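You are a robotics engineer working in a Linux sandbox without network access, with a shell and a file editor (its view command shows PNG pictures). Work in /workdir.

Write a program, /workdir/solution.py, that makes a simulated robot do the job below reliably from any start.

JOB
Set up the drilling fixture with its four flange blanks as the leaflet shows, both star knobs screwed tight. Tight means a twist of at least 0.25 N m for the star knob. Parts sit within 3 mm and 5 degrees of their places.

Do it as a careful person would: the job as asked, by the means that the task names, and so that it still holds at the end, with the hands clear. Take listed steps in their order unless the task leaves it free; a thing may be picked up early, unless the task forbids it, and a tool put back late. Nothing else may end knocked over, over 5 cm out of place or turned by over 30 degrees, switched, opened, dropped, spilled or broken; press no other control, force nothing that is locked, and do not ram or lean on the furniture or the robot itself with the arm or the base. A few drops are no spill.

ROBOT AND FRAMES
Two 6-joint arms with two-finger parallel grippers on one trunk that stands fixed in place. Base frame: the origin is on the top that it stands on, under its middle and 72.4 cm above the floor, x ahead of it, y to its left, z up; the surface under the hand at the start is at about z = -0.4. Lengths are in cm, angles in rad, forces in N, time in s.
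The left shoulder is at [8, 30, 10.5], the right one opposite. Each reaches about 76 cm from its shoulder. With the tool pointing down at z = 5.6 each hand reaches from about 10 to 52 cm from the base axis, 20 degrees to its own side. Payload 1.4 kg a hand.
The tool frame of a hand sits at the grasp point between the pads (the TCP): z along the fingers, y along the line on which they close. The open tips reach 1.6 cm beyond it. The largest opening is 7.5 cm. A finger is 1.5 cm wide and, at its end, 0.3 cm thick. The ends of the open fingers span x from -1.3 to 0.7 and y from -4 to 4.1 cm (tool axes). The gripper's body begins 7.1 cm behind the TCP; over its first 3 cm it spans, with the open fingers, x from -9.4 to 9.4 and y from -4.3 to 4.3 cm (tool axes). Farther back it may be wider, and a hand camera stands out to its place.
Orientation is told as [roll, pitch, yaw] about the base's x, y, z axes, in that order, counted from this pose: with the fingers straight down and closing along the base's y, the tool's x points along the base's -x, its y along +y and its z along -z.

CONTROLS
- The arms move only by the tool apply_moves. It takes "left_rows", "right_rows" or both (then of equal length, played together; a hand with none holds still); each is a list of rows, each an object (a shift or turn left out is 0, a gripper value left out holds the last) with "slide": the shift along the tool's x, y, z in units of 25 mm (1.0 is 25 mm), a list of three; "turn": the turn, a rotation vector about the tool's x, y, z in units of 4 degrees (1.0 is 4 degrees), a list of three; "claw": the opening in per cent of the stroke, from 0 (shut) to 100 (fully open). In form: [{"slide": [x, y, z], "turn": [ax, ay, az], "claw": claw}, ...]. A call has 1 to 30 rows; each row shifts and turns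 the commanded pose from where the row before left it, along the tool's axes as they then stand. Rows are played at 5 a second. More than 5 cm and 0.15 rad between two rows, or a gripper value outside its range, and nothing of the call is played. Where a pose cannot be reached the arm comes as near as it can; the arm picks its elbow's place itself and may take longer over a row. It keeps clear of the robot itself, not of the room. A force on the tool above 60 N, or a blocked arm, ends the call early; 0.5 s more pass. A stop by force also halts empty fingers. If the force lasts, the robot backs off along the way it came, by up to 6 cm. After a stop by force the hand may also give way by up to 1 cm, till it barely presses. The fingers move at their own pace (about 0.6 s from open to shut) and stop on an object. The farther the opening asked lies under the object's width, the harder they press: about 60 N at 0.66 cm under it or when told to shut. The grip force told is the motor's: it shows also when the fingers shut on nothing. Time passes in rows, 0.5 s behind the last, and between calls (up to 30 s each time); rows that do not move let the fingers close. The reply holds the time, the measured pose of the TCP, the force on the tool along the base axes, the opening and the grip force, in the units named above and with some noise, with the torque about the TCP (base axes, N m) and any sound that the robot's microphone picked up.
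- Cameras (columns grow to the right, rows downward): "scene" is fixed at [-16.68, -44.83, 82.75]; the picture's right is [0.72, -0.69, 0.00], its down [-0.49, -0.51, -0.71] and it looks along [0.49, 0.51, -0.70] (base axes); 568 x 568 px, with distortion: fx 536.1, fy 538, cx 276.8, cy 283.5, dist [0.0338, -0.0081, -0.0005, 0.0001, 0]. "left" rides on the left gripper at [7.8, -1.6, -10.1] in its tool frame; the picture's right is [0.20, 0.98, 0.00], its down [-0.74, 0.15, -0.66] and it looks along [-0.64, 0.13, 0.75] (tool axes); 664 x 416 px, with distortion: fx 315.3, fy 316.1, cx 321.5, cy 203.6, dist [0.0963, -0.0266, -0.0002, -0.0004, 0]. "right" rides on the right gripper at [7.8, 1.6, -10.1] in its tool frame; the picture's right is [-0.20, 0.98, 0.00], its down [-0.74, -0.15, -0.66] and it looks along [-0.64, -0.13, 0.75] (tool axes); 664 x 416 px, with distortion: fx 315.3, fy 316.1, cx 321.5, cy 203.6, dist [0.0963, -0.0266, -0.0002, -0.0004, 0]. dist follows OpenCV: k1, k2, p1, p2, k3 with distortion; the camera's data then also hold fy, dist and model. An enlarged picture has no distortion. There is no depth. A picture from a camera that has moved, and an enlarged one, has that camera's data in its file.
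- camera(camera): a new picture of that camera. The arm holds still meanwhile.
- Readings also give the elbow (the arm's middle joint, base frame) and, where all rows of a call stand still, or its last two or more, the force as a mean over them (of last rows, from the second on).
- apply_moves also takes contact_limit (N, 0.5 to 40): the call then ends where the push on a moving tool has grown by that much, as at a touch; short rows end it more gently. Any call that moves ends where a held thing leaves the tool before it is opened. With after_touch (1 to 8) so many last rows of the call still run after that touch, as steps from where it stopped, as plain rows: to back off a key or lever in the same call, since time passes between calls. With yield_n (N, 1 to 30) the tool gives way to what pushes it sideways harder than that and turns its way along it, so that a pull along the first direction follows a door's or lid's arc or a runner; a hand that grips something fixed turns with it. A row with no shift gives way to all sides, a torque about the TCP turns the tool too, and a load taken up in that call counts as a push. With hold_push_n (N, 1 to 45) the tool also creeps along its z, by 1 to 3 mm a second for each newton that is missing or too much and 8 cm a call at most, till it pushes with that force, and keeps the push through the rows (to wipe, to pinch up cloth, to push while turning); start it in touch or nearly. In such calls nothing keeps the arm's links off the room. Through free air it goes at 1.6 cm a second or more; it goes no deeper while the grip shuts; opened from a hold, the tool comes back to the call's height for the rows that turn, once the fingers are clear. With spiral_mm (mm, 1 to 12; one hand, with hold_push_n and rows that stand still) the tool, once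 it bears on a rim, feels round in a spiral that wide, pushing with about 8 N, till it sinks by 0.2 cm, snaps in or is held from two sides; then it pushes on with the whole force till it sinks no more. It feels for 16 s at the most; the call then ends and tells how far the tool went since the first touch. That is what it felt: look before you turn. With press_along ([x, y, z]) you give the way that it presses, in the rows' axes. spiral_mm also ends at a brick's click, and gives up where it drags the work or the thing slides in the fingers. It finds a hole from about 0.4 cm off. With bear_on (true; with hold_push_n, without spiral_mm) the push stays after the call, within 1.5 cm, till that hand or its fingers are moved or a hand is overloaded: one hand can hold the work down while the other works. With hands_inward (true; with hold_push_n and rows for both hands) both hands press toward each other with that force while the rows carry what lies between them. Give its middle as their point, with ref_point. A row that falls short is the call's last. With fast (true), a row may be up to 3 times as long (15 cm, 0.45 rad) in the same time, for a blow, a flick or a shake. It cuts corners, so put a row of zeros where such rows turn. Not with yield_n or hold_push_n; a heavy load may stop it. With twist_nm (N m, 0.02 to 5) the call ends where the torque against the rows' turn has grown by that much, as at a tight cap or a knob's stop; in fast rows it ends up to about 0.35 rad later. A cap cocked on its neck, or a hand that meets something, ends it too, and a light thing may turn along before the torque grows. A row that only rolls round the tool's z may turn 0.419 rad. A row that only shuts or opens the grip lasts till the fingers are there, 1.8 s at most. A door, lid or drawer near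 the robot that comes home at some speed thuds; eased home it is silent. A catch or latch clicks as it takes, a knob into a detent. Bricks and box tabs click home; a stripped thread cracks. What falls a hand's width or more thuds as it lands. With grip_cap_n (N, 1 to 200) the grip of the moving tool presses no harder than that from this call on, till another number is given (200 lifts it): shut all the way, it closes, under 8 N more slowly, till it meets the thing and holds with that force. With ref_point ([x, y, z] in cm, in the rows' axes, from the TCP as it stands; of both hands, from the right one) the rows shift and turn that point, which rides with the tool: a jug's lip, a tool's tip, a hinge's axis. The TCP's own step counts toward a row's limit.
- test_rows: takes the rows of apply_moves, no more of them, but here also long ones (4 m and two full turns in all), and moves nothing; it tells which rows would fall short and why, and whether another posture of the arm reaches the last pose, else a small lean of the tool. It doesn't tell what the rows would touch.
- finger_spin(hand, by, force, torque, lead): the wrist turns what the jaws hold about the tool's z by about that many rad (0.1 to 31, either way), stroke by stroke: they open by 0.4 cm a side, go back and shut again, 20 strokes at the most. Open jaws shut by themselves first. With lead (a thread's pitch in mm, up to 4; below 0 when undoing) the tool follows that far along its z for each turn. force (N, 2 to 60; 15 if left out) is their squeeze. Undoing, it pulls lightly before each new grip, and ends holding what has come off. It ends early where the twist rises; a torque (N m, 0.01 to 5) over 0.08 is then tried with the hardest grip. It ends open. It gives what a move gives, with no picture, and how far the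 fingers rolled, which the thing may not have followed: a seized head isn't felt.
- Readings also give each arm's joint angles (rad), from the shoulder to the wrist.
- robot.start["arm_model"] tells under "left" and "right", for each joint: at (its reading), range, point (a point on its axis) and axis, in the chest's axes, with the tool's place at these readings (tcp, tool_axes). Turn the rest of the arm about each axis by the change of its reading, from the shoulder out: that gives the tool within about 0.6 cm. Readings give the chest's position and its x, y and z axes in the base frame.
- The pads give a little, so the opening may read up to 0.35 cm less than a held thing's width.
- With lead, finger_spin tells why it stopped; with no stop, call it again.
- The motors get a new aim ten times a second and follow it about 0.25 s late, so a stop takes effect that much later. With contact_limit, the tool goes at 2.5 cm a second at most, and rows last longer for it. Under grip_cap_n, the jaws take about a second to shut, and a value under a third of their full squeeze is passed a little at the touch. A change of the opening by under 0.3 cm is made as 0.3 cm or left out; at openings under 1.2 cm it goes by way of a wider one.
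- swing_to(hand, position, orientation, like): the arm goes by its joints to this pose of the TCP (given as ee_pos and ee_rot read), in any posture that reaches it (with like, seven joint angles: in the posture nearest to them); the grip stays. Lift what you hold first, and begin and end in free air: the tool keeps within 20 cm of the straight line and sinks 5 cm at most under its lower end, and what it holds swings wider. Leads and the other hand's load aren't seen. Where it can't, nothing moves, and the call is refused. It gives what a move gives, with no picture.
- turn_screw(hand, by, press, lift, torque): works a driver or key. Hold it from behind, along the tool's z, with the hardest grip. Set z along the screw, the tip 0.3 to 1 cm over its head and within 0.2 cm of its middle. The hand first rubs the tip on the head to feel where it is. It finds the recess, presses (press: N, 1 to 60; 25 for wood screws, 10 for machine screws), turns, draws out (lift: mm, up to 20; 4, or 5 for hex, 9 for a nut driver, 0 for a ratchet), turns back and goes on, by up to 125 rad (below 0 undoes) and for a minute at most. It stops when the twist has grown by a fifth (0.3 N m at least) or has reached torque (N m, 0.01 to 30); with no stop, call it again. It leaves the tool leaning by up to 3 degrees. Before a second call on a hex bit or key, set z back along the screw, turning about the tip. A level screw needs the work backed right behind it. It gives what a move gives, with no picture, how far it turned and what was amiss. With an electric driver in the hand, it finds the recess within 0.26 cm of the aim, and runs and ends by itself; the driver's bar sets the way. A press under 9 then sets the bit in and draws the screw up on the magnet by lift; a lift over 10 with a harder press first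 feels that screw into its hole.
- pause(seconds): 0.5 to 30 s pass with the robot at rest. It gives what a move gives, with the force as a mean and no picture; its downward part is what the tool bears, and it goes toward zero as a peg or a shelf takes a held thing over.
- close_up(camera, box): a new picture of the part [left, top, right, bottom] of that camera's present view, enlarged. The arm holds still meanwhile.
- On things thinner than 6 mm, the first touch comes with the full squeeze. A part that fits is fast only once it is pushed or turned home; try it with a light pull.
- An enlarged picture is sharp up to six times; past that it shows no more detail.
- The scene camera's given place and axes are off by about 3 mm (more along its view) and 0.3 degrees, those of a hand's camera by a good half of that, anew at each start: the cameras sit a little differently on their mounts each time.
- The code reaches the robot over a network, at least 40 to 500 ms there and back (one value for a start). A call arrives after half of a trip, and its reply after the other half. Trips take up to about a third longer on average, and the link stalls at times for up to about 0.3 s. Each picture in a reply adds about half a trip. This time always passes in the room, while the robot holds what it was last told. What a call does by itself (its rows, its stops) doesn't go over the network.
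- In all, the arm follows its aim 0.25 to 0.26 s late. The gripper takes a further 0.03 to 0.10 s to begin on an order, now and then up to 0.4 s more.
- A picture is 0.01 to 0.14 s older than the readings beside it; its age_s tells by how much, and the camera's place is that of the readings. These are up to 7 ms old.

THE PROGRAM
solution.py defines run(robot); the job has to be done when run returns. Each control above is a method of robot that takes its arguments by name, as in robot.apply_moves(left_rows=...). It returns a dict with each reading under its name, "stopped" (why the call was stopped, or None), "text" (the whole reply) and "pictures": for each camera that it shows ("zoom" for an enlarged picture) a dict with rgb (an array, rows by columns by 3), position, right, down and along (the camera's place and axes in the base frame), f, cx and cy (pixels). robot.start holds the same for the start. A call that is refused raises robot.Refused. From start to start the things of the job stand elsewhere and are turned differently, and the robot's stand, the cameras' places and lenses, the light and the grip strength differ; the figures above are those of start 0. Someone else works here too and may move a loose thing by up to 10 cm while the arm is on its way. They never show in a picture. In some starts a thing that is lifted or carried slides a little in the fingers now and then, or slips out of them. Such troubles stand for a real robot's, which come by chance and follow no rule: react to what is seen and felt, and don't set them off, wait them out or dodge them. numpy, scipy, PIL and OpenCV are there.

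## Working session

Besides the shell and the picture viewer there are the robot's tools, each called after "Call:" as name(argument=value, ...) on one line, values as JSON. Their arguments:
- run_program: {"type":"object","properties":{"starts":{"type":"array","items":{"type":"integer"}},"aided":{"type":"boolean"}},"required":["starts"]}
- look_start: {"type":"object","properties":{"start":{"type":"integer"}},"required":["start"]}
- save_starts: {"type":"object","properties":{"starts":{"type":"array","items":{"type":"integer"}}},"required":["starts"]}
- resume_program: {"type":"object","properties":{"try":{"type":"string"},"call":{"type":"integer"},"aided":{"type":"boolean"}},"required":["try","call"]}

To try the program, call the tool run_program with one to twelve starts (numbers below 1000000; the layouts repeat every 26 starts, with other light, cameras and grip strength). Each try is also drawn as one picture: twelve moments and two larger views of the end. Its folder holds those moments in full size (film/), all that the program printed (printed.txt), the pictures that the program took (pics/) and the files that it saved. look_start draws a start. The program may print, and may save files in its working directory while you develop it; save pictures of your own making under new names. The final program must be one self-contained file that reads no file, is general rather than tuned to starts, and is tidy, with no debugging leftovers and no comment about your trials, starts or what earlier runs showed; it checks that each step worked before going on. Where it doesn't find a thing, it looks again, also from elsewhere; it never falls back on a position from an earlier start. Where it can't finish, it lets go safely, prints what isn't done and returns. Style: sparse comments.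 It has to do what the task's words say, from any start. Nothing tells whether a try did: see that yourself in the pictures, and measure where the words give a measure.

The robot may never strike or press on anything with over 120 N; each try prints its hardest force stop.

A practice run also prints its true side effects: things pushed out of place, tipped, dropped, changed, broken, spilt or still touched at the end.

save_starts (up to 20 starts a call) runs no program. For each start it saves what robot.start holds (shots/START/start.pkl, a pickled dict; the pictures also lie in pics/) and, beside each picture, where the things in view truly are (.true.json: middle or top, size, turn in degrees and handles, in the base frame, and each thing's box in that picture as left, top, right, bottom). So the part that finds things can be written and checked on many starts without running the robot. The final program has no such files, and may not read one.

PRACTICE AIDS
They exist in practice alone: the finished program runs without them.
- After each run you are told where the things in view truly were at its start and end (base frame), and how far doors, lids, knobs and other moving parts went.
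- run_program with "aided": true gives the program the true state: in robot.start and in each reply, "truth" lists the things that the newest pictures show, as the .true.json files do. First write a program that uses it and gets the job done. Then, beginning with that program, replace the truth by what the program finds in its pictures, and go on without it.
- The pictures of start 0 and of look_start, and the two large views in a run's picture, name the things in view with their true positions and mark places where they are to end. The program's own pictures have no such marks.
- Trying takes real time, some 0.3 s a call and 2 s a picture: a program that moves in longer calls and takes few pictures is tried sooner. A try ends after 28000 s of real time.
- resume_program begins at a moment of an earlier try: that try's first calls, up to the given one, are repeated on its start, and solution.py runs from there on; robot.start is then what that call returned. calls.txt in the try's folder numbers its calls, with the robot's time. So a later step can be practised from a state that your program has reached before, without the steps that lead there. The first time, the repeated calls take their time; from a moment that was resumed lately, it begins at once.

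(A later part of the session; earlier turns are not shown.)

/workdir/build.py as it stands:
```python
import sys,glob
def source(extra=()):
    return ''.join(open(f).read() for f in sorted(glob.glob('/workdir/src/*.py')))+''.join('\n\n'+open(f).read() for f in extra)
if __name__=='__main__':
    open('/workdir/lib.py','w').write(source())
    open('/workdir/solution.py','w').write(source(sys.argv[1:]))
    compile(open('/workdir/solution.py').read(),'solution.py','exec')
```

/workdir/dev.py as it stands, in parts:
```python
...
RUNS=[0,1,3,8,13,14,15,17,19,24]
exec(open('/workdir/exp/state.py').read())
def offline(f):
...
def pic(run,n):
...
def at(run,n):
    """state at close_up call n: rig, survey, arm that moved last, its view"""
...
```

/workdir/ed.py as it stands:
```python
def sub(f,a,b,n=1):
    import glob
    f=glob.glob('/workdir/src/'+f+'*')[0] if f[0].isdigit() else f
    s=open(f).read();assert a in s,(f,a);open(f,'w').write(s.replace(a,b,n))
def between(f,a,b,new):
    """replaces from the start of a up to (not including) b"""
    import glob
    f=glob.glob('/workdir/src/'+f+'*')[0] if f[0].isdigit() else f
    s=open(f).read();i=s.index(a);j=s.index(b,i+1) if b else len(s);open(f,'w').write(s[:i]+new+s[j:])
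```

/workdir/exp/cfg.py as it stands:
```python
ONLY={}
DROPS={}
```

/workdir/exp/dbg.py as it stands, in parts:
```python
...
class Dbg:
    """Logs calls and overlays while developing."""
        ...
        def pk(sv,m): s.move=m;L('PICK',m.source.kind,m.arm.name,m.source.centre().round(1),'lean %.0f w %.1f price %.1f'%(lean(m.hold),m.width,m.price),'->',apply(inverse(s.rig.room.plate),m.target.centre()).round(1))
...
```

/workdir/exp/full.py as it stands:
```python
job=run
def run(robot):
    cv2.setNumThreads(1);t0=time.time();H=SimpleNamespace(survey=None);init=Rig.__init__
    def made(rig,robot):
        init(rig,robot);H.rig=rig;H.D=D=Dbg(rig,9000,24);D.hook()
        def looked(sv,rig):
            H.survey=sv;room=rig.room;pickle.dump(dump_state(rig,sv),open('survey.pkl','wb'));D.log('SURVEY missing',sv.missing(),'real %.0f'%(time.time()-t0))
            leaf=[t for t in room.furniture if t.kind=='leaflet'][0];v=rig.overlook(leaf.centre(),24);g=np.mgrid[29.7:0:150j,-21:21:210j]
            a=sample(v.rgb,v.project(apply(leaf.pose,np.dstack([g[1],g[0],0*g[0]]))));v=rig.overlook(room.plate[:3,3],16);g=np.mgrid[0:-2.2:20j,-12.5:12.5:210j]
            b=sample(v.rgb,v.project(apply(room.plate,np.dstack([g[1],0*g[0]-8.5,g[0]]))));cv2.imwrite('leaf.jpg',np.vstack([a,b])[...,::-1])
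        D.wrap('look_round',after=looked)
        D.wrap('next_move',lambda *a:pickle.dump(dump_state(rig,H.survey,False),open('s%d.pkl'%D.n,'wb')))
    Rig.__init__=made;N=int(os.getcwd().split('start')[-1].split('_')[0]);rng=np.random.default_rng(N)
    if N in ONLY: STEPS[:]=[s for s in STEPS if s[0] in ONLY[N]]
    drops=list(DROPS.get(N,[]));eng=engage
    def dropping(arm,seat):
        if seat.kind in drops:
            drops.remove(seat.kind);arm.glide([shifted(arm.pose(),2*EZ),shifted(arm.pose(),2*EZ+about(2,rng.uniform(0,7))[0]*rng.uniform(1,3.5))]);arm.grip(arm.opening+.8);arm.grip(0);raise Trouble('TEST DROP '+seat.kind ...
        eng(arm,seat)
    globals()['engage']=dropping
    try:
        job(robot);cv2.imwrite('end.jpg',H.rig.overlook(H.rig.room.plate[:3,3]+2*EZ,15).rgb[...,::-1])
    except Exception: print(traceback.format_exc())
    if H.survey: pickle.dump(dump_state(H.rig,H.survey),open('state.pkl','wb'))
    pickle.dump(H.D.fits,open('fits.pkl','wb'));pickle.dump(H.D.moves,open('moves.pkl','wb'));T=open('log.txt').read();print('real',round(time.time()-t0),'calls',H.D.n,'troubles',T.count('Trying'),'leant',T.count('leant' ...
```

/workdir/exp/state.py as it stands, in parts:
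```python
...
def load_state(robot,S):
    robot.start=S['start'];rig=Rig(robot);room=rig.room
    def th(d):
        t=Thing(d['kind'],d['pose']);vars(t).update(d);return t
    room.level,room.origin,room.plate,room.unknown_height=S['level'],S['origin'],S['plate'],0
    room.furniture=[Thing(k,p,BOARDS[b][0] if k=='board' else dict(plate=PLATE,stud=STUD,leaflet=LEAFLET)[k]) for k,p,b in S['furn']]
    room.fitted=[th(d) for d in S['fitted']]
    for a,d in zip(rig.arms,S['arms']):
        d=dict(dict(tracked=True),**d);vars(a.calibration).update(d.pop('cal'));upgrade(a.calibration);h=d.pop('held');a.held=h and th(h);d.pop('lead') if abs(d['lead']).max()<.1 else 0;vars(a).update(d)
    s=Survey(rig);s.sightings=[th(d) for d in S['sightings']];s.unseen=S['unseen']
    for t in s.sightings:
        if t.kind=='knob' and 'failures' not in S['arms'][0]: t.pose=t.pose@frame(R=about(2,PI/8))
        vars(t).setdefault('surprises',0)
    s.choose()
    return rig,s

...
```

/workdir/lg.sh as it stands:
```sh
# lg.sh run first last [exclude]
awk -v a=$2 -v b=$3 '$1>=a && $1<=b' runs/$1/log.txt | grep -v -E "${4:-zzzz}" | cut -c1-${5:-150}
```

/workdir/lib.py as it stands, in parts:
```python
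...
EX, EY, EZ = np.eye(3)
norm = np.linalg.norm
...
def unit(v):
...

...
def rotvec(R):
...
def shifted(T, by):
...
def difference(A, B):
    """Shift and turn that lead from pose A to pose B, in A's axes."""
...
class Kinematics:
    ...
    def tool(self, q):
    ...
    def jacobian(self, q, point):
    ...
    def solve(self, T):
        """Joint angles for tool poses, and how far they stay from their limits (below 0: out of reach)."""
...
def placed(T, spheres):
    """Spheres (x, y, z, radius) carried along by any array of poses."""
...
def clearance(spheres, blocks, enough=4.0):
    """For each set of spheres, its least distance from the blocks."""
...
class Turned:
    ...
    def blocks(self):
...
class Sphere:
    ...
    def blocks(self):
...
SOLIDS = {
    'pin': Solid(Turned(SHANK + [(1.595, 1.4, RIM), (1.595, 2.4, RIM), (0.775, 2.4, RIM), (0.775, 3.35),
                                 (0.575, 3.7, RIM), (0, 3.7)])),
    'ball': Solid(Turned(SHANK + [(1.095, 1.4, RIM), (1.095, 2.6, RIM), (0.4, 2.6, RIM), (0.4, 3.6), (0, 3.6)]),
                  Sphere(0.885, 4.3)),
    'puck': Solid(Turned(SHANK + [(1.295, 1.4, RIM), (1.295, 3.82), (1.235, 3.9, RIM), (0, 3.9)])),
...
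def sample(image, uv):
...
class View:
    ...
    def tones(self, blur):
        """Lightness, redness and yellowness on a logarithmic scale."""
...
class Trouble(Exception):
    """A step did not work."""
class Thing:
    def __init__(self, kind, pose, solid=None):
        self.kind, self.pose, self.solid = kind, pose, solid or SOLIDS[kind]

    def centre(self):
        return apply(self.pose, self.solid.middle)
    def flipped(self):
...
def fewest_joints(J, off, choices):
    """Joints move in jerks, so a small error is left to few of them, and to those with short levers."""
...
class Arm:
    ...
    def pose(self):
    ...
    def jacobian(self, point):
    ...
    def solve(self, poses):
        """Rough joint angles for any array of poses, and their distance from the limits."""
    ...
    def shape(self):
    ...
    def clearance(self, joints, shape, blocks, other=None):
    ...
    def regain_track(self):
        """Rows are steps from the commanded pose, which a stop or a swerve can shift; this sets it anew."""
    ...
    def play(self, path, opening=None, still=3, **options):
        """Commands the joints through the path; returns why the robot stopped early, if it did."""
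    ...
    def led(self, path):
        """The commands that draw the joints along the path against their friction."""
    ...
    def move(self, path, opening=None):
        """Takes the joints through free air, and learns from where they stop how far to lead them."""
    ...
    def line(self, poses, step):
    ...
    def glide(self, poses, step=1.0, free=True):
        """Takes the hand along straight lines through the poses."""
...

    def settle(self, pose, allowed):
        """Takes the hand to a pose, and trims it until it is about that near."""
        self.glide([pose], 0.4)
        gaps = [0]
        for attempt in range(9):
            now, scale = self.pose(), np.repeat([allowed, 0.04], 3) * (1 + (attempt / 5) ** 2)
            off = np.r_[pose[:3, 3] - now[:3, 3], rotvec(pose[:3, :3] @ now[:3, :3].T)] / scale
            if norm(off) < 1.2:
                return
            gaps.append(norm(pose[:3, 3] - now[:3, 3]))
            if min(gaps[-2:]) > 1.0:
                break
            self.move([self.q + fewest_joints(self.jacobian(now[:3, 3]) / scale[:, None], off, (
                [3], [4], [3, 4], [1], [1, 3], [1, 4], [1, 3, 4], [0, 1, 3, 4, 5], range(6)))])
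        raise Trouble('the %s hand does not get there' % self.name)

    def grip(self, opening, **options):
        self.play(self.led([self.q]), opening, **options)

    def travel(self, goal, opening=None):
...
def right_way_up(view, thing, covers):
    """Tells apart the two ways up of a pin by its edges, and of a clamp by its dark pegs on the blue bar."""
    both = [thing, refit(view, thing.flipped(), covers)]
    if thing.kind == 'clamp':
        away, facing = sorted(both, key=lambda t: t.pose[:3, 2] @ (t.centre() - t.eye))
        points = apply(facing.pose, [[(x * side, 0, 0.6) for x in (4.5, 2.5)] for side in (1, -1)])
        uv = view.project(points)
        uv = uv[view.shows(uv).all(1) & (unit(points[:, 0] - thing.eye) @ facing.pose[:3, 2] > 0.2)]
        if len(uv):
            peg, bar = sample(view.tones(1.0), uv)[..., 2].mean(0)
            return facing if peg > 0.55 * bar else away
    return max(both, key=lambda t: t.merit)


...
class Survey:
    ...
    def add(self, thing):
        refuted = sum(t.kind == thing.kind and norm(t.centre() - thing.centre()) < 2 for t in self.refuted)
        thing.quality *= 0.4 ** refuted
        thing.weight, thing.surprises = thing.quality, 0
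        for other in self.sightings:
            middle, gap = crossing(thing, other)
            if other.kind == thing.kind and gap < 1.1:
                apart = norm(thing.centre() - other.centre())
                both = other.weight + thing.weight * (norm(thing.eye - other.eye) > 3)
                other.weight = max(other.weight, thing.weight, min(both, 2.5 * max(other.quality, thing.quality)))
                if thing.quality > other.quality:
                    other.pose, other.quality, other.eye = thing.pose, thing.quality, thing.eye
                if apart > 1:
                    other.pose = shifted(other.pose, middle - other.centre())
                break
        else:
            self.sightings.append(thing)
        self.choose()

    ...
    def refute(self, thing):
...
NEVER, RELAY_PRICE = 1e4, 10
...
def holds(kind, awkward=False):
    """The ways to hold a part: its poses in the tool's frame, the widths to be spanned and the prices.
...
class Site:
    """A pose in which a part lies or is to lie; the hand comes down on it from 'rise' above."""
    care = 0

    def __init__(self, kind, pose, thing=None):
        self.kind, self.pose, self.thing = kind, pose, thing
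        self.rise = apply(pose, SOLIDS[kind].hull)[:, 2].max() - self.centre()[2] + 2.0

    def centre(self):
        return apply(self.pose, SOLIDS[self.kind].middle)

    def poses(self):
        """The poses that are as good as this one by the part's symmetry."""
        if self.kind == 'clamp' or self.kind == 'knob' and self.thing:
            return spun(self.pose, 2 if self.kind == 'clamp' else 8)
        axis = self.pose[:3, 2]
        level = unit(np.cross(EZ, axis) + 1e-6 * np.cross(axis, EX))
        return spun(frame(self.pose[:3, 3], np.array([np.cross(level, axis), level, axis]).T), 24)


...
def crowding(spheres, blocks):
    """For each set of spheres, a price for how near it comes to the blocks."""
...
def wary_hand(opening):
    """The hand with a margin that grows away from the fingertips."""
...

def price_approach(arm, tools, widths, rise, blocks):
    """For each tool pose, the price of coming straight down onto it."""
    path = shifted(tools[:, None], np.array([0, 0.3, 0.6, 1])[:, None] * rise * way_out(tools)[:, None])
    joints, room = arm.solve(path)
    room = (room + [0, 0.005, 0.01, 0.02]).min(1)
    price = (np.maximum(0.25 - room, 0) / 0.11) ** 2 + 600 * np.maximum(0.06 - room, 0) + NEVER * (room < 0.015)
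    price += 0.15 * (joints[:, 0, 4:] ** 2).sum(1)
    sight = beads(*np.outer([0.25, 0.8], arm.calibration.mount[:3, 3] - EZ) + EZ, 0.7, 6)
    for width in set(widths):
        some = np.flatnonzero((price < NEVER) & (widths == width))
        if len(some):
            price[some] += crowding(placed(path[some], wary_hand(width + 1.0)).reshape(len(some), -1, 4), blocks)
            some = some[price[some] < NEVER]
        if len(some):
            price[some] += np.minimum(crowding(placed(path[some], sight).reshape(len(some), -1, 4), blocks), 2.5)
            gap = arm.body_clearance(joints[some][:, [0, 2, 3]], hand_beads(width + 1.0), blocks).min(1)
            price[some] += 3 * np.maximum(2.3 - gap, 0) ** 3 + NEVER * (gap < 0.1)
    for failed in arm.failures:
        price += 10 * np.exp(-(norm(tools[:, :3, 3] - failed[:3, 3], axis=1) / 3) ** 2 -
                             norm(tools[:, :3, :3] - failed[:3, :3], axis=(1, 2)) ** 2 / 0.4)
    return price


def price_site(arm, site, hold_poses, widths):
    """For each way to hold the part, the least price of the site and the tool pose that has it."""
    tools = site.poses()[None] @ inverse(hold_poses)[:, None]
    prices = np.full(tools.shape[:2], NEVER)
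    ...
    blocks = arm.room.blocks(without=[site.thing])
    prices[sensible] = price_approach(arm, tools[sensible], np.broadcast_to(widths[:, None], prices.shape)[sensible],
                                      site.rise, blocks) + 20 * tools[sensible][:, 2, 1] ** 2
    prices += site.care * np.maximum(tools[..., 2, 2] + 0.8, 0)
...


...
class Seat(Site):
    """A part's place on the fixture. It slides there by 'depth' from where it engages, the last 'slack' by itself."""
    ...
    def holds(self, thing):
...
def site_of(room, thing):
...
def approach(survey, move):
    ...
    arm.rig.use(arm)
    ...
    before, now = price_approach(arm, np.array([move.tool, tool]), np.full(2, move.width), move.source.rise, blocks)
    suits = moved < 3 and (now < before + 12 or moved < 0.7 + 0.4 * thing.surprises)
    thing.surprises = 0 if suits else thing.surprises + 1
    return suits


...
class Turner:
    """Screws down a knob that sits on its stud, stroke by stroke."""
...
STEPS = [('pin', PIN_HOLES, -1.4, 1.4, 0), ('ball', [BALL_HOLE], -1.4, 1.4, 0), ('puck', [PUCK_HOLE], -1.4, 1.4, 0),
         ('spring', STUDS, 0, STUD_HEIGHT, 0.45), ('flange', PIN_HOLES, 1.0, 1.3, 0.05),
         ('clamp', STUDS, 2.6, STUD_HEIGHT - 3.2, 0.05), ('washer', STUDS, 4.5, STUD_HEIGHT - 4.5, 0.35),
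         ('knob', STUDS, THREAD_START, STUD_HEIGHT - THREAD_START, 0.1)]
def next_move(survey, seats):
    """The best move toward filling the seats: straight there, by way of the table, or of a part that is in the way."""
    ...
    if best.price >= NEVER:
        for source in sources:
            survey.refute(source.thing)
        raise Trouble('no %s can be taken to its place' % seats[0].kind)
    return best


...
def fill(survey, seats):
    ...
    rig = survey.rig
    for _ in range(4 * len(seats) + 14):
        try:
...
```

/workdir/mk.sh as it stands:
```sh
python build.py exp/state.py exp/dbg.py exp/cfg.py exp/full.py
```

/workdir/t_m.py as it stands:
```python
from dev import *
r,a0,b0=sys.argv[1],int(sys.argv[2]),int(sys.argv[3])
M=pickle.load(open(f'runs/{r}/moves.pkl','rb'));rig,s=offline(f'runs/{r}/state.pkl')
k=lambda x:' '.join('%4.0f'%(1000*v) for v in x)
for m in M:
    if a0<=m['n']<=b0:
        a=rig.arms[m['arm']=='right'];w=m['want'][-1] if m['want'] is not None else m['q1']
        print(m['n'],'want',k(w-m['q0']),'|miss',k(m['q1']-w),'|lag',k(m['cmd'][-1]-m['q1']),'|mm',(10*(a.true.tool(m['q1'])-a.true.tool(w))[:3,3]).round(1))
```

```bash
cd /workdir && python t_a.py | grep "start32" | head -5; python ov.py 030_start40 478 952 spot; grep -E "PICK clamp|PRINT" runs/030_start40/log.txt | cut -c1-120
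```

```text
031_start32 488 90 True [-0.05 -0.38] 0.66
031_start32 490 90 False [-0.02 -0.22] 0.71
031_start32 492 90 True [-0.01 -0.35] 0.78
031_start32 494 90 False [-0.02 -0.14] 0.67
031_start32 496 90 True [-0.04 -0.32] 0.77
355 554s PRINT Trying again: the right hand was held up (stopped in row 6 (right hand): the held thing left the tool; th
388 596s PICK clamp right 56.3 -59. 0.2; lean 38 w 2.6 price 2.3 -> 7. -0. 3.6;
434 657s PICK clamp right 43.2 -52.2 0.3; lean 7 w 2.6 price 2.5 -> -7. 0. 3.6;
443 673s PRINT Trying again: the right hand was held up (stopped in row 6 (right hand): the held thing left the tool; th
460 695s PICK clamp right 45.2 -53. 0.6; lean 38 w 2.2 price 43.6 -> -41.9 -12.2 -0.5;
463 701s PRINT Trying again: the clamp is not where it was
477 738s PICK clamp right 44.7 -53. 0.5; lean -0 w 2.2 price 41.1 -> -34.3 -12.6 -0.5;
480 744s PRINT Trying again: the clamp is not where it was
512 847s PICK clamp right 45.2 -52.9 0.6; lean 38 w 2.2 price 50.0 -> -36.3 -12.1 -0.5;
515 856s PRINT Trying again: the clamp is not where it was
563 986s PICK clamp right 45.1 -52.9 0.6; lean -0 w 2.2 price 64.8 -> -36.6 -10.7 -0.5;
566 992s PRINT Trying again: the clamp is not where it was
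623 1162s PICK clamp right 45.1 -52.9 0.6; lean 15 w 2.2 price 49.6 -> -34.7 -12.2 -0.5;
626 1173s PRINT Trying again: the clamp is not where it was
686 1367s PICK clamp right 28. -37.7 4.5; lean -0 w 2.6 price 36.3 -> -40.3 -11.3 -0.8;
689 1378s PRINT Trying again: the clamp is not where it was
750 1559s PICK clamp right 45.1 -52.9 0.6; lean -0 w 2.2 price 53.5 -> -30.8 -13.9 -0.5;
753 1567s PRINT Trying again: the clamp is not where it was
813 1733s PICK clamp right 45.1 -52.9 0.6; lean 38 w 2.2 price 55.6 -> -39.5 -11.4 -0.5;
815 1742s PICK clamp right 44.5 -52.8 0.7; lean -7 w 2.2 price 50.2 -> -38.8 -11.7 -0.5;
818 1750s PRINT Trying again: the clamp is not where it was
878 1920s PICK clamp right 45.1 -52.9 0.6; lean -15 w 2.2 price 58.3 -> -34.8 -16.8 -0.5;
882 1937s PICK clamp right 44.6 -52.7 0.8; lean 7 w 2.2 price 51.6 -> -34.6 -11.9 -0.5;
885 1945s PRINT Trying again: the clamp is not where it was
944 2121s PICK clamp right 45.1 -52.9 0.6; lean -15 w 2.2 price 57.4 -> -37.5 -17.9 -0.5;
946 2128s PICK clamp right 44.5 -52.8 0.7; lean -7 w 2.2 price 52.8 -> -34.8 -11.7 -0.5;
963 2160s PICK clamp right 20. 6.3 0.2; lean 7 w 2.6 price 0.5 -> -7. 0. 3.6;
965 2164s PICK clamp right 19.8 6.3 0.7; lean 22 w 2.6 price 12.9 -> -7. 0. 3.6;
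1003 2211s PRINT Trying again: the washer is not where it was
1006 2229s PRINT Trying again: the washer is not where it was
1009 2236s PRINT Trying again: the washer is not where it was
1012 2248s PRINT Trying again: the washer is not where it was
1207 2634s PRINT A star knob is tight at 0.52 N m.
1283 2863s PRINT A star knob is tight at 0.52 N m.
1285 2869s PRINT real 4151 calls 1285 troubles 15 leant 0 blocked 0
```

View /tmp/a.png

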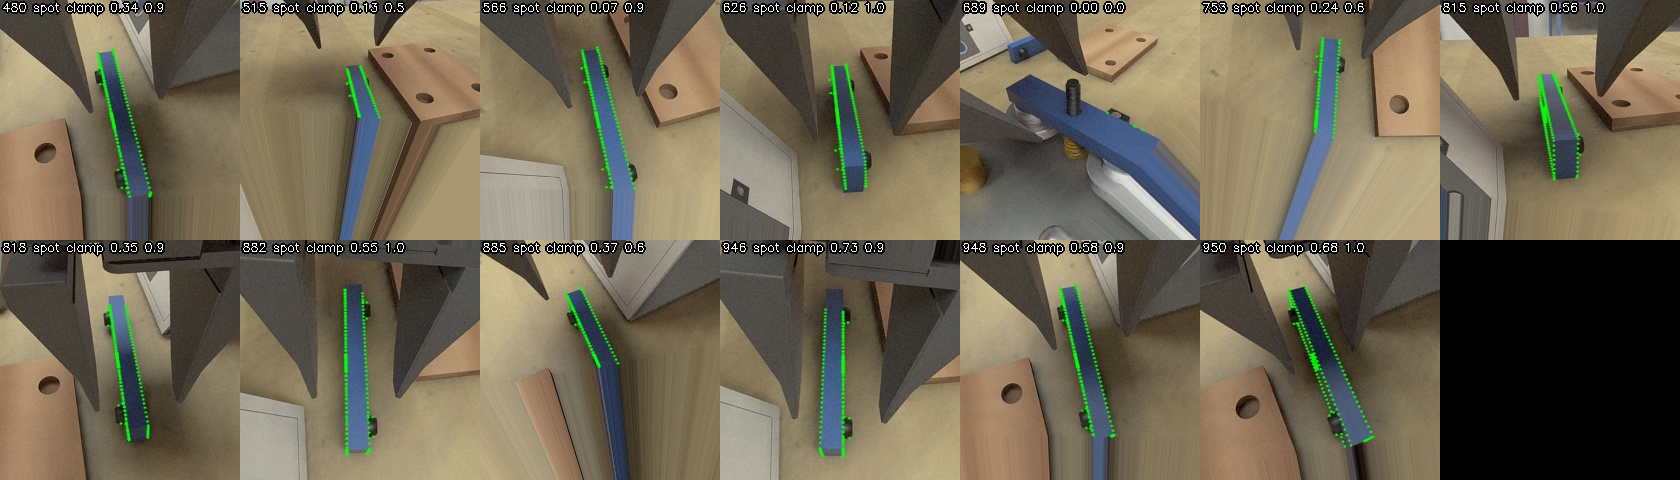

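```bash
cd /workdir && python - <<'EOF'
from ed import *
between('70',"        if len(uv):\n            peg, bar","    return max(both","""        peg, bar = sample(view.tones(1.0), uv)[..., 2].mean(0) if len(uv) else (0, 0)
        if bar < -0.11:
            return facing if peg > 0.4 * bar else away
""")
sub('50',"        self.kind, self.pose, self.solid = kind, pose, solid or SOLIDS[kind]\n","        self.kind, self.pose, self.solid = kind, pose, solid or SOLIDS[kind]\n        self.setbacks = 0\n")
sub('75',"thing.weight, thing.surprises = thing.quality, 0","thing.weight = thing.quality")
sub('85',"0.4 * thing.surprises)\n    thing.surprises = 0 if suits else thing.surprises + 1","0.4 * thing.setbacks)\n    thing.setbacks += not suits")
sub('80','''    """A pose in which a part lies or is to lie; the hand comes down on it from 'rise' above."""''',
'''    """A pose in which a part lies or is to lie; the hand comes down on it from 'rise' above.

    The hand's margins shrink by 'leeway' at a part that has proved hard to get at.
    """''')
sub('80',"self.centre()[2] + 2.0\n","self.centre()[2] + 2.0\n        self.leeway = np.clip(0.3 * (thing.setbacks - 1), 0, 1.2) if thing else 0\n")
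sub('80',"def price_approach(arm, tools, widths, rise, blocks):","def price_approach(arm, tools, widths, rise, blocks, leeway=0):")
sub('80',"""            price[some] += crowding(placed(path[some], wary_hand(width + 1.0)).reshape(len(some), -1, 4), blocks)""",
"""            hand = wary_hand(width + 1.0) - [0, 0, 0, leeway]
            price[some] += crowding(placed(path[some], hand).reshape(len(some), -1, 4), blocks)""")
sub('80',"blocks).min(1)\n            price[some] += 3 * np.maximum(2.3 - gap, 0) ** 3 + NEVER * (gap < 0.1)","blocks).min(1)\n            price[some] += 3 * np.maximum(2.3 - gap, 0) ** 3 + NEVER * (gap < 0.1 - leeway)")
sub('80',"site.rise, blocks) + 20","site.rise, blocks, site.leeway) + 20")
sub('90',"""        for source in sources:
            survey.refute(source.thing)
""","""        for source in sources:
            source.thing.setbacks += 1
            if source.thing.weight < survey.SETTLED or source.thing.setbacks > 5:
                survey.refute(source.thing)
""")
sub('90',"4 * len(seats) + 14","4 * len(seats) + 24")
sub('exp/state.py',"        vars(t).setdefault('surprises',0)\n","")
EOF
python build.py; cat > t_a.py <<'EOF'
from dev import *
for run,n,kind in (('031_start48',291,'spring'),('031_start32',488,'clamp'),('031_start32',490,'clamp')):
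    rig,s=offline(f'runs/{run}/s{n}.pkl');st=[x for x in STEPS if x[0]==kind][0]
    seats=[x for x in (Seat(rig.room.plate,kind,at_,*st[2:]) for at_ in st[1]) if not any(x.holds(t) for t in rig.room.fitted)]
    for k in range(6):
        t0=time.time()
        try: m=next_move(s,seats);print(run,n,k,m.arm.name,m.source.centre(),'%.0f'%m.price,m.awkward,m.target in seats,m.tool[:3,2],'%.0fs'%(time.time()-t0));break
        except Trouble as e: print(e)
EOF
python t_a.py
```

```text
031_start48 291 0 right [ 3.103 -5.291  1.414] 70 True False [-0.647  0.443 -0.621] 3s
031_start32 488 0 right [ 70.383 -39.043   0.582] 54 True False [ 0.546 -0.233 -0.805] 2s
031_start32 490 0 right [ 69.712 -39.255   0.513] 104 True False [ 0.456 -0.372 -0.809] 0s
```

```bash
cd /workdir && cat > t_a.py <<'EOF'
from dev import *
for n in (488,490):
    rig,s=offline(f'runs/031_start32/s{n}.pkl');t=[t for t in rig.room.loose if t.kind=='clamp'][0];a=rig.arms[1]
    for flip in (0,1):
      if flip: t.pose=t.flipped().pose
      for sb in (0,3):
        t.setbacks=sb;site=site_of(rig.room,t);P,W,C=holds('clamp',True);p,T=price_site(a,site,P,W);k=(p+C).argmin();q,room=a.solve(T[k])
        B=rig.room.blocks(without=[t]);g=[clearance(placed(T[k],wary_hand(3.2)),[b]) for b in B]
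        print(n,flip,sb,'%.0f %.0f'%(p[k],C[k]),(p<NEVER).sum(),q.round(2),room.round(2),np.min(g).round(2),B[np.argmin(g)].half,t.pose[:3,0].round(2))
print([(x.kind,x.pose[:3,3].round()) for x in rig.room.furniture])
EOF
python t_a.py
```

```text
488 0 0 7 17 41 [-0.    1.18  0.6   0.84 -0.28  1.85] 0.14 0.08 [22.   15.5   0.85] [ 0.32 -0.95  0.01]
488 0 3 5 17 195 [-0.    1.18  0.6   0.84 -0.28  1.85] 0.14 0.08 [22.   15.5   0.85] [ 0.32 -0.95  0.01]
488 1 0 7 17 41 [-0.    1.18  0.6   0.84 -0.28  1.85] 0.14 0.08 [22.   15.5   0.85] [ 0.32 -0.95  0.01]
488 1 3 5 17 124 [-0.    1.18  0.6   0.84 -0.28  1.85] 0.14 0.08 [22.   15.5   0.85] [ 0.32 -0.95  0.01]
490 0 0 7 17 39 [-0.01  1.2   0.57  0.87 -0.27  1.85] 0.11 0.21 [22.   15.5   0.85] [-0.32  0.95  0.  ]
490 0 3 5 17 120 [-0.01  1.2   0.57  0.87 -0.27  1.85] 0.11 0.21 [22.   15.5   0.85] [-0.32  0.95  0.  ]
490 1 0 7 17 39 [-0.01  1.2   0.57  0.87 -0.27  1.85] 0.11 0.21 [22.   15.5   0.85] [-0.32  0.95  0.  ]
490 1 3 5 17 188 [-0.01  1.2   0.57  0.87 -0.27  1.85] 0.11 0.21 [22.   15.5   0.85] [-0.32  0.95  0.  ]
[('plate', array([ 39., -18.,   1.])), ('stud', array([ 38., -12.,   1.])), ('stud', array([ 41., -25.,   1.])), ('leaflet', array([60., -6., -1.])), ('board', array([38., 11., -1.])), ('board', array([ 55., -43.,  -1.]))]
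```

```bash
cd /workdir; for r in 46 76 26 29 30; do echo == $r; grep -B60 "PRINT Trying" runs/031_start$r/log.txt | grep -E "PICK|PRINT" | grep -B1 PRINT | grep -v "^--" | cut -c1-125; done; for r in 44 46 47 76 26 27 28 29 30 31; do echo -n "$r:$(grep -c PICK runs/031_start$r/log.txt)/$(grep -c lowered runs/031_start$r/log.txt)/$(grep -c REACH runs/031_start$r/log.txt) "; done; python mont.py /tmp/a.png 5 0.55 $(for r in 44 46 47 76 26 27 28 29 30 31; do echo runs/031_start$r/end.jpg; done)
```

```text
== 46
205 514s PICK pin left 61.6 18.6 0.9; lean 38 w 3.1 price 5.4 -> -7. 4.5 0.5;
214 535s PRINT Trying again: the left arm fell short (stopped in row 5 (left hand): the held thing left the tool; the command
230 576s PICK ball left 53.2 7.2 0.1; lean 120 w 2.2 price 76.8 -> -20.6 -20.5 -0.6;
239 608s PRINT Trying again: the left hand was held up (stopped in row 7 (left hand): the held thing left the tool; the comma
344 856s PICK ball left 27.7 4.3 0.1; lean -52 w 2.2 price 21.4 -> 0. -4.5 1.2;
354 875s PRINT Trying again: the left arm fell short (stopped in row 5 (left hand): the held thing left the tool; the command
467 1088s PICK spring right 47.4 -20.4 0.6; lean -0 w 2.2 price 1.9 -> 7. 0. 1.5;
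482 1116s PRINT Trying again: the right hand does not get there
== 76
449 816s PICK clamp left -8.8 17.6 1.8; lean 7 w 2.6 price 0.1 -> 7. 0. 3.6;
459 846s PRINT Trying again: the left arm fell short (stopped in row 5 (left hand): the held thing left the tool; the command
499 914s PICK clamp left -8.2 18.1 1.1; lean -0 w 2.6 price 13.2 -> 7. 0. 3.6;
515 952s PRINT Trying again: the left hand does not get there
515 952s PICK clamp left -8.4 18.2 1.1; lean 15 w 2.6 price 22.8 -> 7. 0. 3.6;
530 977s PRINT Trying again: the left hand does not get there
532 984s PICK clamp left -8.1 17.8 1. ; lean -0 w 2.6 price 33.7 -> 7. 0. 3.6;
547 1013s PRINT Trying again: the left hand does not get there
547 1013s PICK clamp left -8.4 18.1 1.1; lean 7 w 2.6 price 30.9 -> 1.3 -19.2 -0.8;
554 1028s PRINT Trying again: the left hand does not get there
== 26
50 111s PICK pin left 30.2 31.3 1.5; lean 7 w 3.1 price 1.8 -> -7. 4.5 0.4;
53 147s PRINT Trying again: the pin is not where it was
141 284s PICK pin left 40.2 43.8 1.2; lean -38 w 2.2 price 37.1 -> 4.5 -23.6 -0.2;
149 317s PRINT Trying again: the pin does not show between the fingers
== 29
77 153s PICK pin right 5.5 13.9 0.8; lean 7 w 3.1 price 1.9 -> -7. 4.5 0.5;
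84 168s PRINT Trying again: the right hand does not get there
352 579s PICK flange right 27. -46.8 0.1; lean 7 w 3.2 price 0.1 -> 7. -4.5 2.1;
359 598s PRINT Trying again: the right hand was held up (stopped in row 6 (right hand): the held thing left the tool; the com
== 30
103 201s PICK pin left 49.9 13.8 1. ; lean 15 w 3.1 price 2.0 -> -7. -4.5 0.5;
106 207s PRINT Trying again: the pin is not where it was
170 305s PICK ball left 50.5 23.7 1.7; lean 15 w 2.2 price 1.8 -> 0. -4.5 1.2;
178 320s PRINT Trying again: the left hand was held up (stopped in row 5 (left hand): the held thing left the tool; the comma
364 608s PICK flange right 31.7 -26.4 0.2; lean 7 w 3.2 price 0.0 -> 7. 4.5 2.1;
372 628s PRINT Trying again: the right hand was held up (stopped in row 5 (right hand): the held thing left the tool; the com
44:18/26/6 46:28/19/6 47:18/21/6 76:25/19/6 26:20/18/6 27:19/19/6 28:19/20/6 29:24/20/6 30:23/21/6 31:18/19/6 
```

View /tmp/a.png

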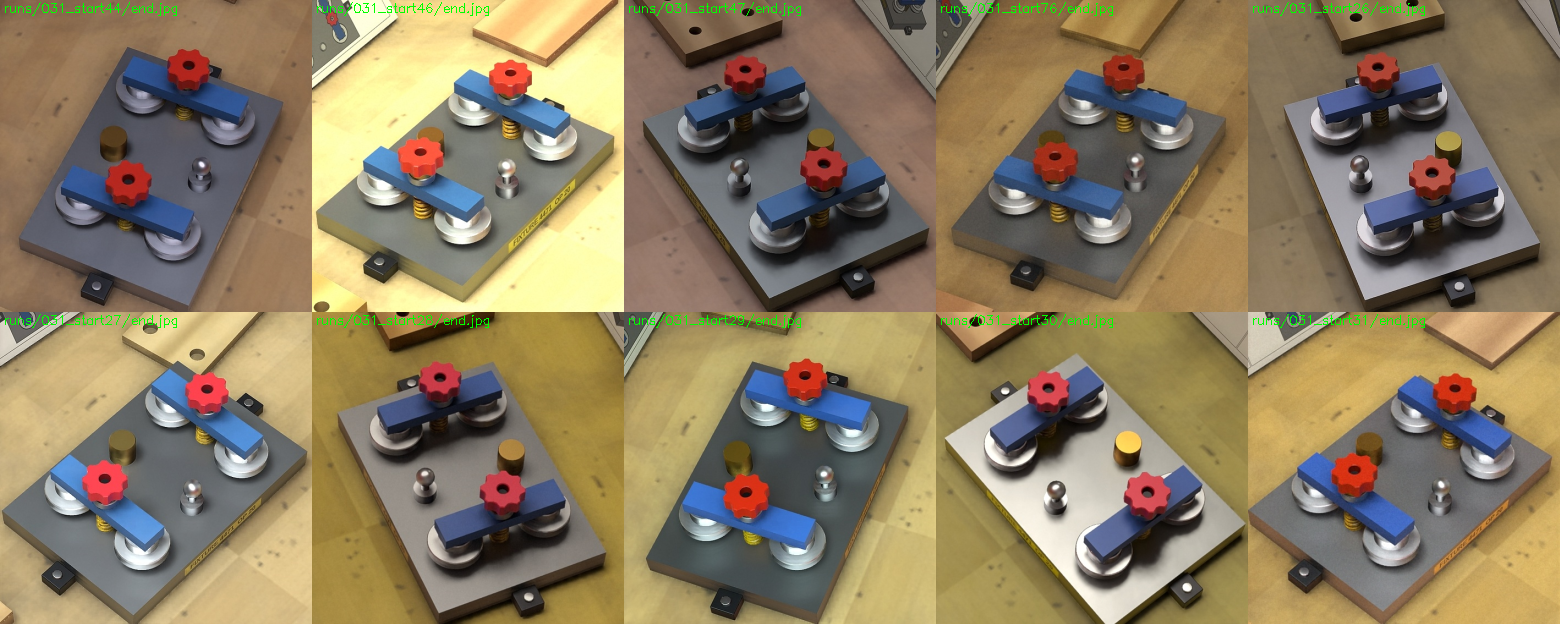

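```bash
cd /workdir && python t_m.py 031_start46 471 480; echo; python t_m.py 031_start76 504 513; python t_m.py 031_start76 551 552; echo; python t_m.py 031_start29 81 83; ./lg.sh 031_start76 499 515 travel 170; ./lg.sh 031_start29 78 84 travel 170
```

```text
471 want    5    2   27  -41    7   -4 |miss   -3   -2  -27   40   -6    1 |lag    7   11   37  -59   21  -16 |mm [-2.2 -2.6  7.7]
472 want    0   18    0  -16   11    0 |miss   -2  -18    2   14  -10    2 |lag    2   35   -2  -38   29   -1 |mm [-2.2 -3.1  7.2]
473 want    0   17    0  -16   15    0 |miss    0  -17    0   16  -14   -0 |lag    0   45   -0  -42   39    2 |mm [-2.2 -2.8  7. ]
474 want    0   17    0  -16   14    0 |miss    0  -12   -5   20  -14   -1 |lag    0   52    5  -50   44    2 |mm [-2.3 -2.8  6.5]
475 want    0   16    0  -15   14    0 |miss   -1  -15    0   15  -14    0 |lag    2   59   -0  -45   44    1 |mm [-1.9 -3.3  6.5]
476 want    0   15    0  -15   17    0 |miss   -1  -11   -5   19  -17    1 |lag    2   66    5  -49   46    1 |mm [-1.7 -3.7  6.2]
477 want    0   15    0  -13   19    0 |miss    2  -11   -6   18  -19    0 |lag   -2   70    6  -48   49    1 |mm [-1.5 -2.7  6. ]
478 want    0   15    0  -12   15    0 |miss   -0  -14    0   13  -15    0 |lag    1   77   -0  -43   44    1 |mm [-1.5 -2.9  6. ]
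479 want    0   14    0  -13    0    0 |miss   -0  -13   -2   14   -3    0 |lag    1   78    1  -44    8    1 |mm [-2.  -1.1  6.1]
480 want    0   14    0  -13    0    0 |miss   -1  -14    0   13    0   -1 |lag    1   79   -0  -43    4    2 |mm [-2.  -0.6  6.1]

504 want    7   31   27  -29   24    2 |miss   -5  -10   -9   10   -7   -1 |lag   11   23   20  -28   24    5 |mm [-2.7  1.2  3.5]
505 want    0   24    0    0   12    0 |miss   -1  -15   -7    7  -12   -2 |lag    2   32    5   -7   31    1 |mm [-2.6  1.4  3.7]
506 want    0   25    0    2   13    0 |miss   -4   -5  -17   18   -9    1 |lag    5   25   16    4   34   -2 |mm [-3.4  1.2  4.1]
507 want   10  -14   30  -32    3    4 |miss   -4  -12   -5    9    6    3 |lag   12  -22   18  -30   22    7 |mm [-1.2 -0.6  3.9]
508 want    0   20    0    0    0    0 |miss   -4   -6  -11   12   -1   -0 |lag    5   28   10  -16    4   -2 |mm [-2.1  0.2  3.5]
509 want    0   22    0    0    0    0 |miss   -2   -7  -11   11    1   -0 |lag    4   31   10  -15    3   -1 |mm [-2.2 -0.5  3.7]
510 want    0   22    0    0    0    0 |miss    1   -8  -12   12    0   -1 |lag    0   35   11  -15    3   -0 |mm [-2.  -1.1  3.9]
511 want    0   23    0    0    0    0 |miss   -1   -6  -14   15   -0   -0 |lag    2   36   13  -18    4   -1 |mm [-2.2 -0.6  4.1]
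512 want    0   24    0    0    0    0 |miss   -1   -3  -17   19    2   -1 |lag    2   35   16  -22    1   -1 |mm [-2.2 -1.   4.5]
513 want   19   19    0    0  -15   16 |miss   -6   -0  -18   17    1   -7 |lag   15   34   17  -13  -20   16 |mm [-2.8 -0.2  3.9]
551 want   25   37    1    6    1   26 |miss  -22  -13  -20   21   -1    2 |lag   36   44   27  -20   18   12 |mm [-7.2  2.8  7. ]
552 want   25   34    0    4   -3    9 |miss  -20  -10  -24   22   -5   -3 |lag   34   46   26  -21   -5   17 |mm [-7.5  2.5  6.8]

81 want   -5    3   38  -35   -0    2 |miss    5   -3  -38   35    0   -2 |lag  -10   25   51  -49   -1    8 |mm [-2.4  1.4 11. ]
82 want    0   26    0    0  -14    0 |miss    0  -26    0    0   14    0 |lag   -2   51   -1   -5  -24   -2 |mm [-2.5  1.6 11. ]
83 want  -12   31  -93   99   -0    3 |miss    0    0    0    0    0    0 |lag   -1    8  -44   30   -3    5 |mm [0. 0. 0.]
499 914s   DONE clamp 0.80 0.74 -0.7 0.3 0.4 0.6 0.4 0.1;
499 914s PICK clamp left -8.2 18.1 1.1; lean -0 w 2.6 price 13.2 -> 7. 0. 3.6;
502 930s   spot clamp 0.82 0.85 moved -0.31 0.17 0.07; tilt 36 low 0.37
504 933s   spot clamp 0.84 0.95 moved 0.08 -0.06 -0.03; tilt 38 low 0.31
515 952s PRINT Trying again: the left hand does not get there
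515 952s PICK clamp left -8.4 18.2 1.1; lean 15 w 2.6 price 22.8 -> 7. 0. 3.6;
79 162s   spot pin 0.85 1.00 moved -0.12 0.43 0.61; tilt 1 low 0.65
81 164s   spot pin 0.87 1.00 moved 0.05 -0.05 -0. ; tilt 1 low 0.65
82 165s TEXT right hand out of reach, approached as far as the arm can: row 2 (row 2: the arm would meet the robot's body; short by 0.5 cm and 0.0 rad)
83 166s TEXT right hand out of reach, approached as far as the arm can: row 1 (row 1: the arm would meet the robot's body; short by 2.3 cm and 0.052 rad)
84 168s PRINT Trying again: the right hand does not get there
84 168s PICK pin right 5.4 14.2 1.4; lean 7 w 3.1 price 2.2 -> -7. 4.5 0.5;
```

```bash
cd /workdir && python - <<'EOF'
from ed import *
between('60',"    def settle(self","    def grip(self",'''    def settle(self, pose, allowed):
        """Takes the hand to a pose, and trims it until it is about that near or rests on something just short of it."""
        gaps, lead = [0], self.lead.copy()
        self.glide([pose], 0.4)
        for attempt in range(9):
            now, scale = self.pose(), np.repeat([allowed, 0.04], 3) * (1 + (attempt / 5) ** 2)
            off = np.r_[pose[:3, 3] - now[:3, 3], rotvec(pose[:3, :3] @ now[:3, :3].T)] / scale
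            if norm(off) < 1.2:
                return
            gaps.append(norm(pose[:3, 3] - now[:3, 3]))
            if min(gaps[-2:]) > 1.0 or attempt > 3 and np.ptp(gaps[-5:]) < 0.25 * gaps[-1]:
                break
            self.move([self.q + fewest_joints(self.jacobian(now[:3, 3]) / scale[:, None], off, (
                [3], [4], [3, 4], [1], [1, 3], [1, 4], [1, 3, 4], [0, 1, 3, 4, 5], range(6)))])
        self.lead = lead
        if norm(difference(self.pose(), pose)[:3]) > 0.55:
            raise Trouble('the %s hand does not get there' % self.name)

''')
EOF
python build.py; ./lg.sh 031_start26 141 175 "travel|plate" 150; python - <<'EOF'
import sys;sys.argv=['x']
from dev import *
I=[cv2.imread(pic('031_start26',n)) for n in range(142,158) if pic('031_start26',n)]
cv2.imwrite('/tmp/a.png',np.hstack([cv2.resize(i,None,fx=260/i.shape[0],fy=260/i.shape[0]) for i in I[:5]]))
EOF
```

```text
141 284s   note -3. -49. 88.; []
141 284s PICK pin left 40.2 43.8 1.2; lean -38 w 2.2 price 37.1 -> 4.5 -23.6 -0.2;
143 307s   spot pin 0.77 1.00 moved -0.13 0.29 0. ; tilt 91 low 0.00
145 310s   spot pin 0.68 0.92 moved 0.05 0.07 -0.03; tilt 90 low -0.02
146 313s   settle -0.2 1.2 0.1 -0.1 0. 0.2;
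149 317s PRINT Trying again: the pin does not show between the fingers
155 334s   spot pin 0.76 0.98 moved 0.86 -0.4 -0.11; tilt 52 low 0.28
155 334s PICK pin left 17.8 -7.2 1.4; lean -7 w 3.1 price 2.5 -> 7. -4.5 0.4;
157 338s   spot pin 0.78 1.00 moved -0.03 -0.07 -0.07; tilt 52 low 0.21
159 341s   spot pin 0.79 1.00 moved -0.04 -0.1 -0.01; tilt 52 low 0.19
160 343s   settle -0.6 -0.3 0.3 0. -0.2 0.1;
163 347s   held 0.78 0.77 change 0.1 0.2 -1.1 0.2 0.4 0.1; vs plan 1.4 0.2 -1.3; open 3.08
165 352s   held 0.75 0.76 change -0. -0. -0. 0. -0.2 0. ; vs plan 1.3 0.2 -1.3; open 3.08
170 356s   held 0.76 0.77 change 0. 0. -0. 0. 0.1 0. ; vs plan 1.4 0.2 -1.3; open 3.08
175 364s   lowered 0.81 0.1 -0.2 3.4 -0.7 -0.7 -0. ; F [-1.0, 0.6, 1.3]
```

View /tmp/a.png

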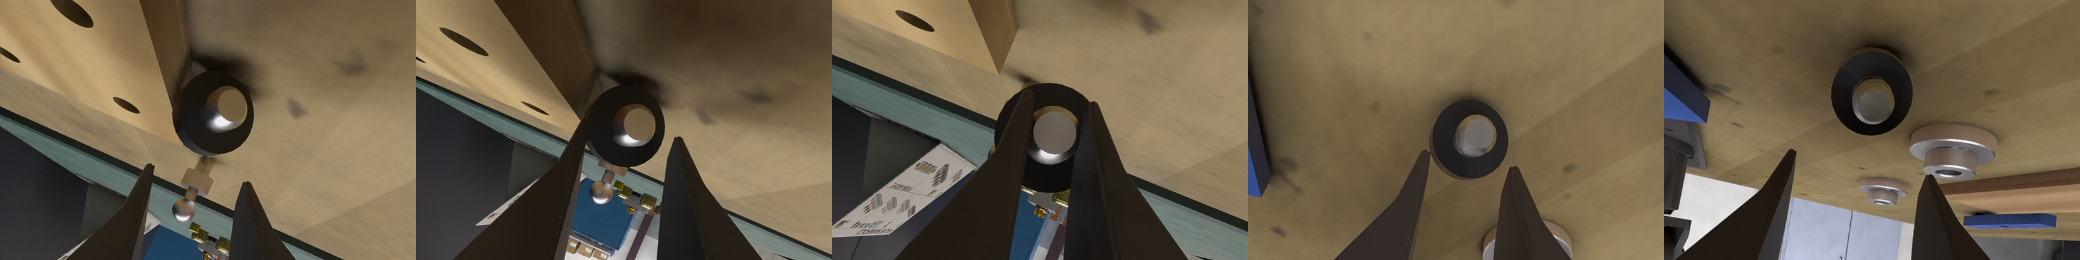

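```bash
cd /workdir && python - <<'EOF'
from ed import *
sub('exp/full.py',"    try:\n        job(robot)","""    slips=list(SLIPS.get(N,[]));pk=pick
    def slipping(sv,m):
        pk(sv,m);a=m.arm
        if m.source.kind in slips:
            slips.remove(m.source.kind);d=unit((m.target.centre()-a.pose()[:3,3])*[1,1,0])*rng.uniform(1,6)+rng.uniform(2,5)*EZ
            path=a.line([shifted(a.pose(),1.5*EZ)],1);a.play(a.led(path));path=a.line([shifted(a.pose(),d)],1.5)
            if a.clearance(path,a.shape(),a.room.blocks()).min()<.5 or a.solve(shifted(a.pose(),d))[1]<.05: path=[a.q]
            a.play(a.led(path),a.opening+.5);a.tracked or a.regain_track();a.grip(0);raise Trouble('TEST SLIP '+m.source.kind)
    globals()['pick']=slipping
    if N in SLIPS: Turner.tighten=lambda t:0
    try:
        job(robot)""")
sub('exp/full.py',"Dbg(rig,9000,24)","Dbg(rig,9000,45)")
open('exp/cfg.py','w').write("ONLY={}\nDROPS={}\nSLIPS={n:['pin','ball','puck','spring','flange','clamp','clamp','washer','knob','knob','knob'] for n in (33,35,36,37,38,58,74,66)}\n")
EOF
./mk.sh; python lint.py
```

```text
once ['run']
attr never read set()
edges unused {'eye'}
25 93 122 POLE = np.vstack([[0, 0, 3, 5.4], beads(
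```

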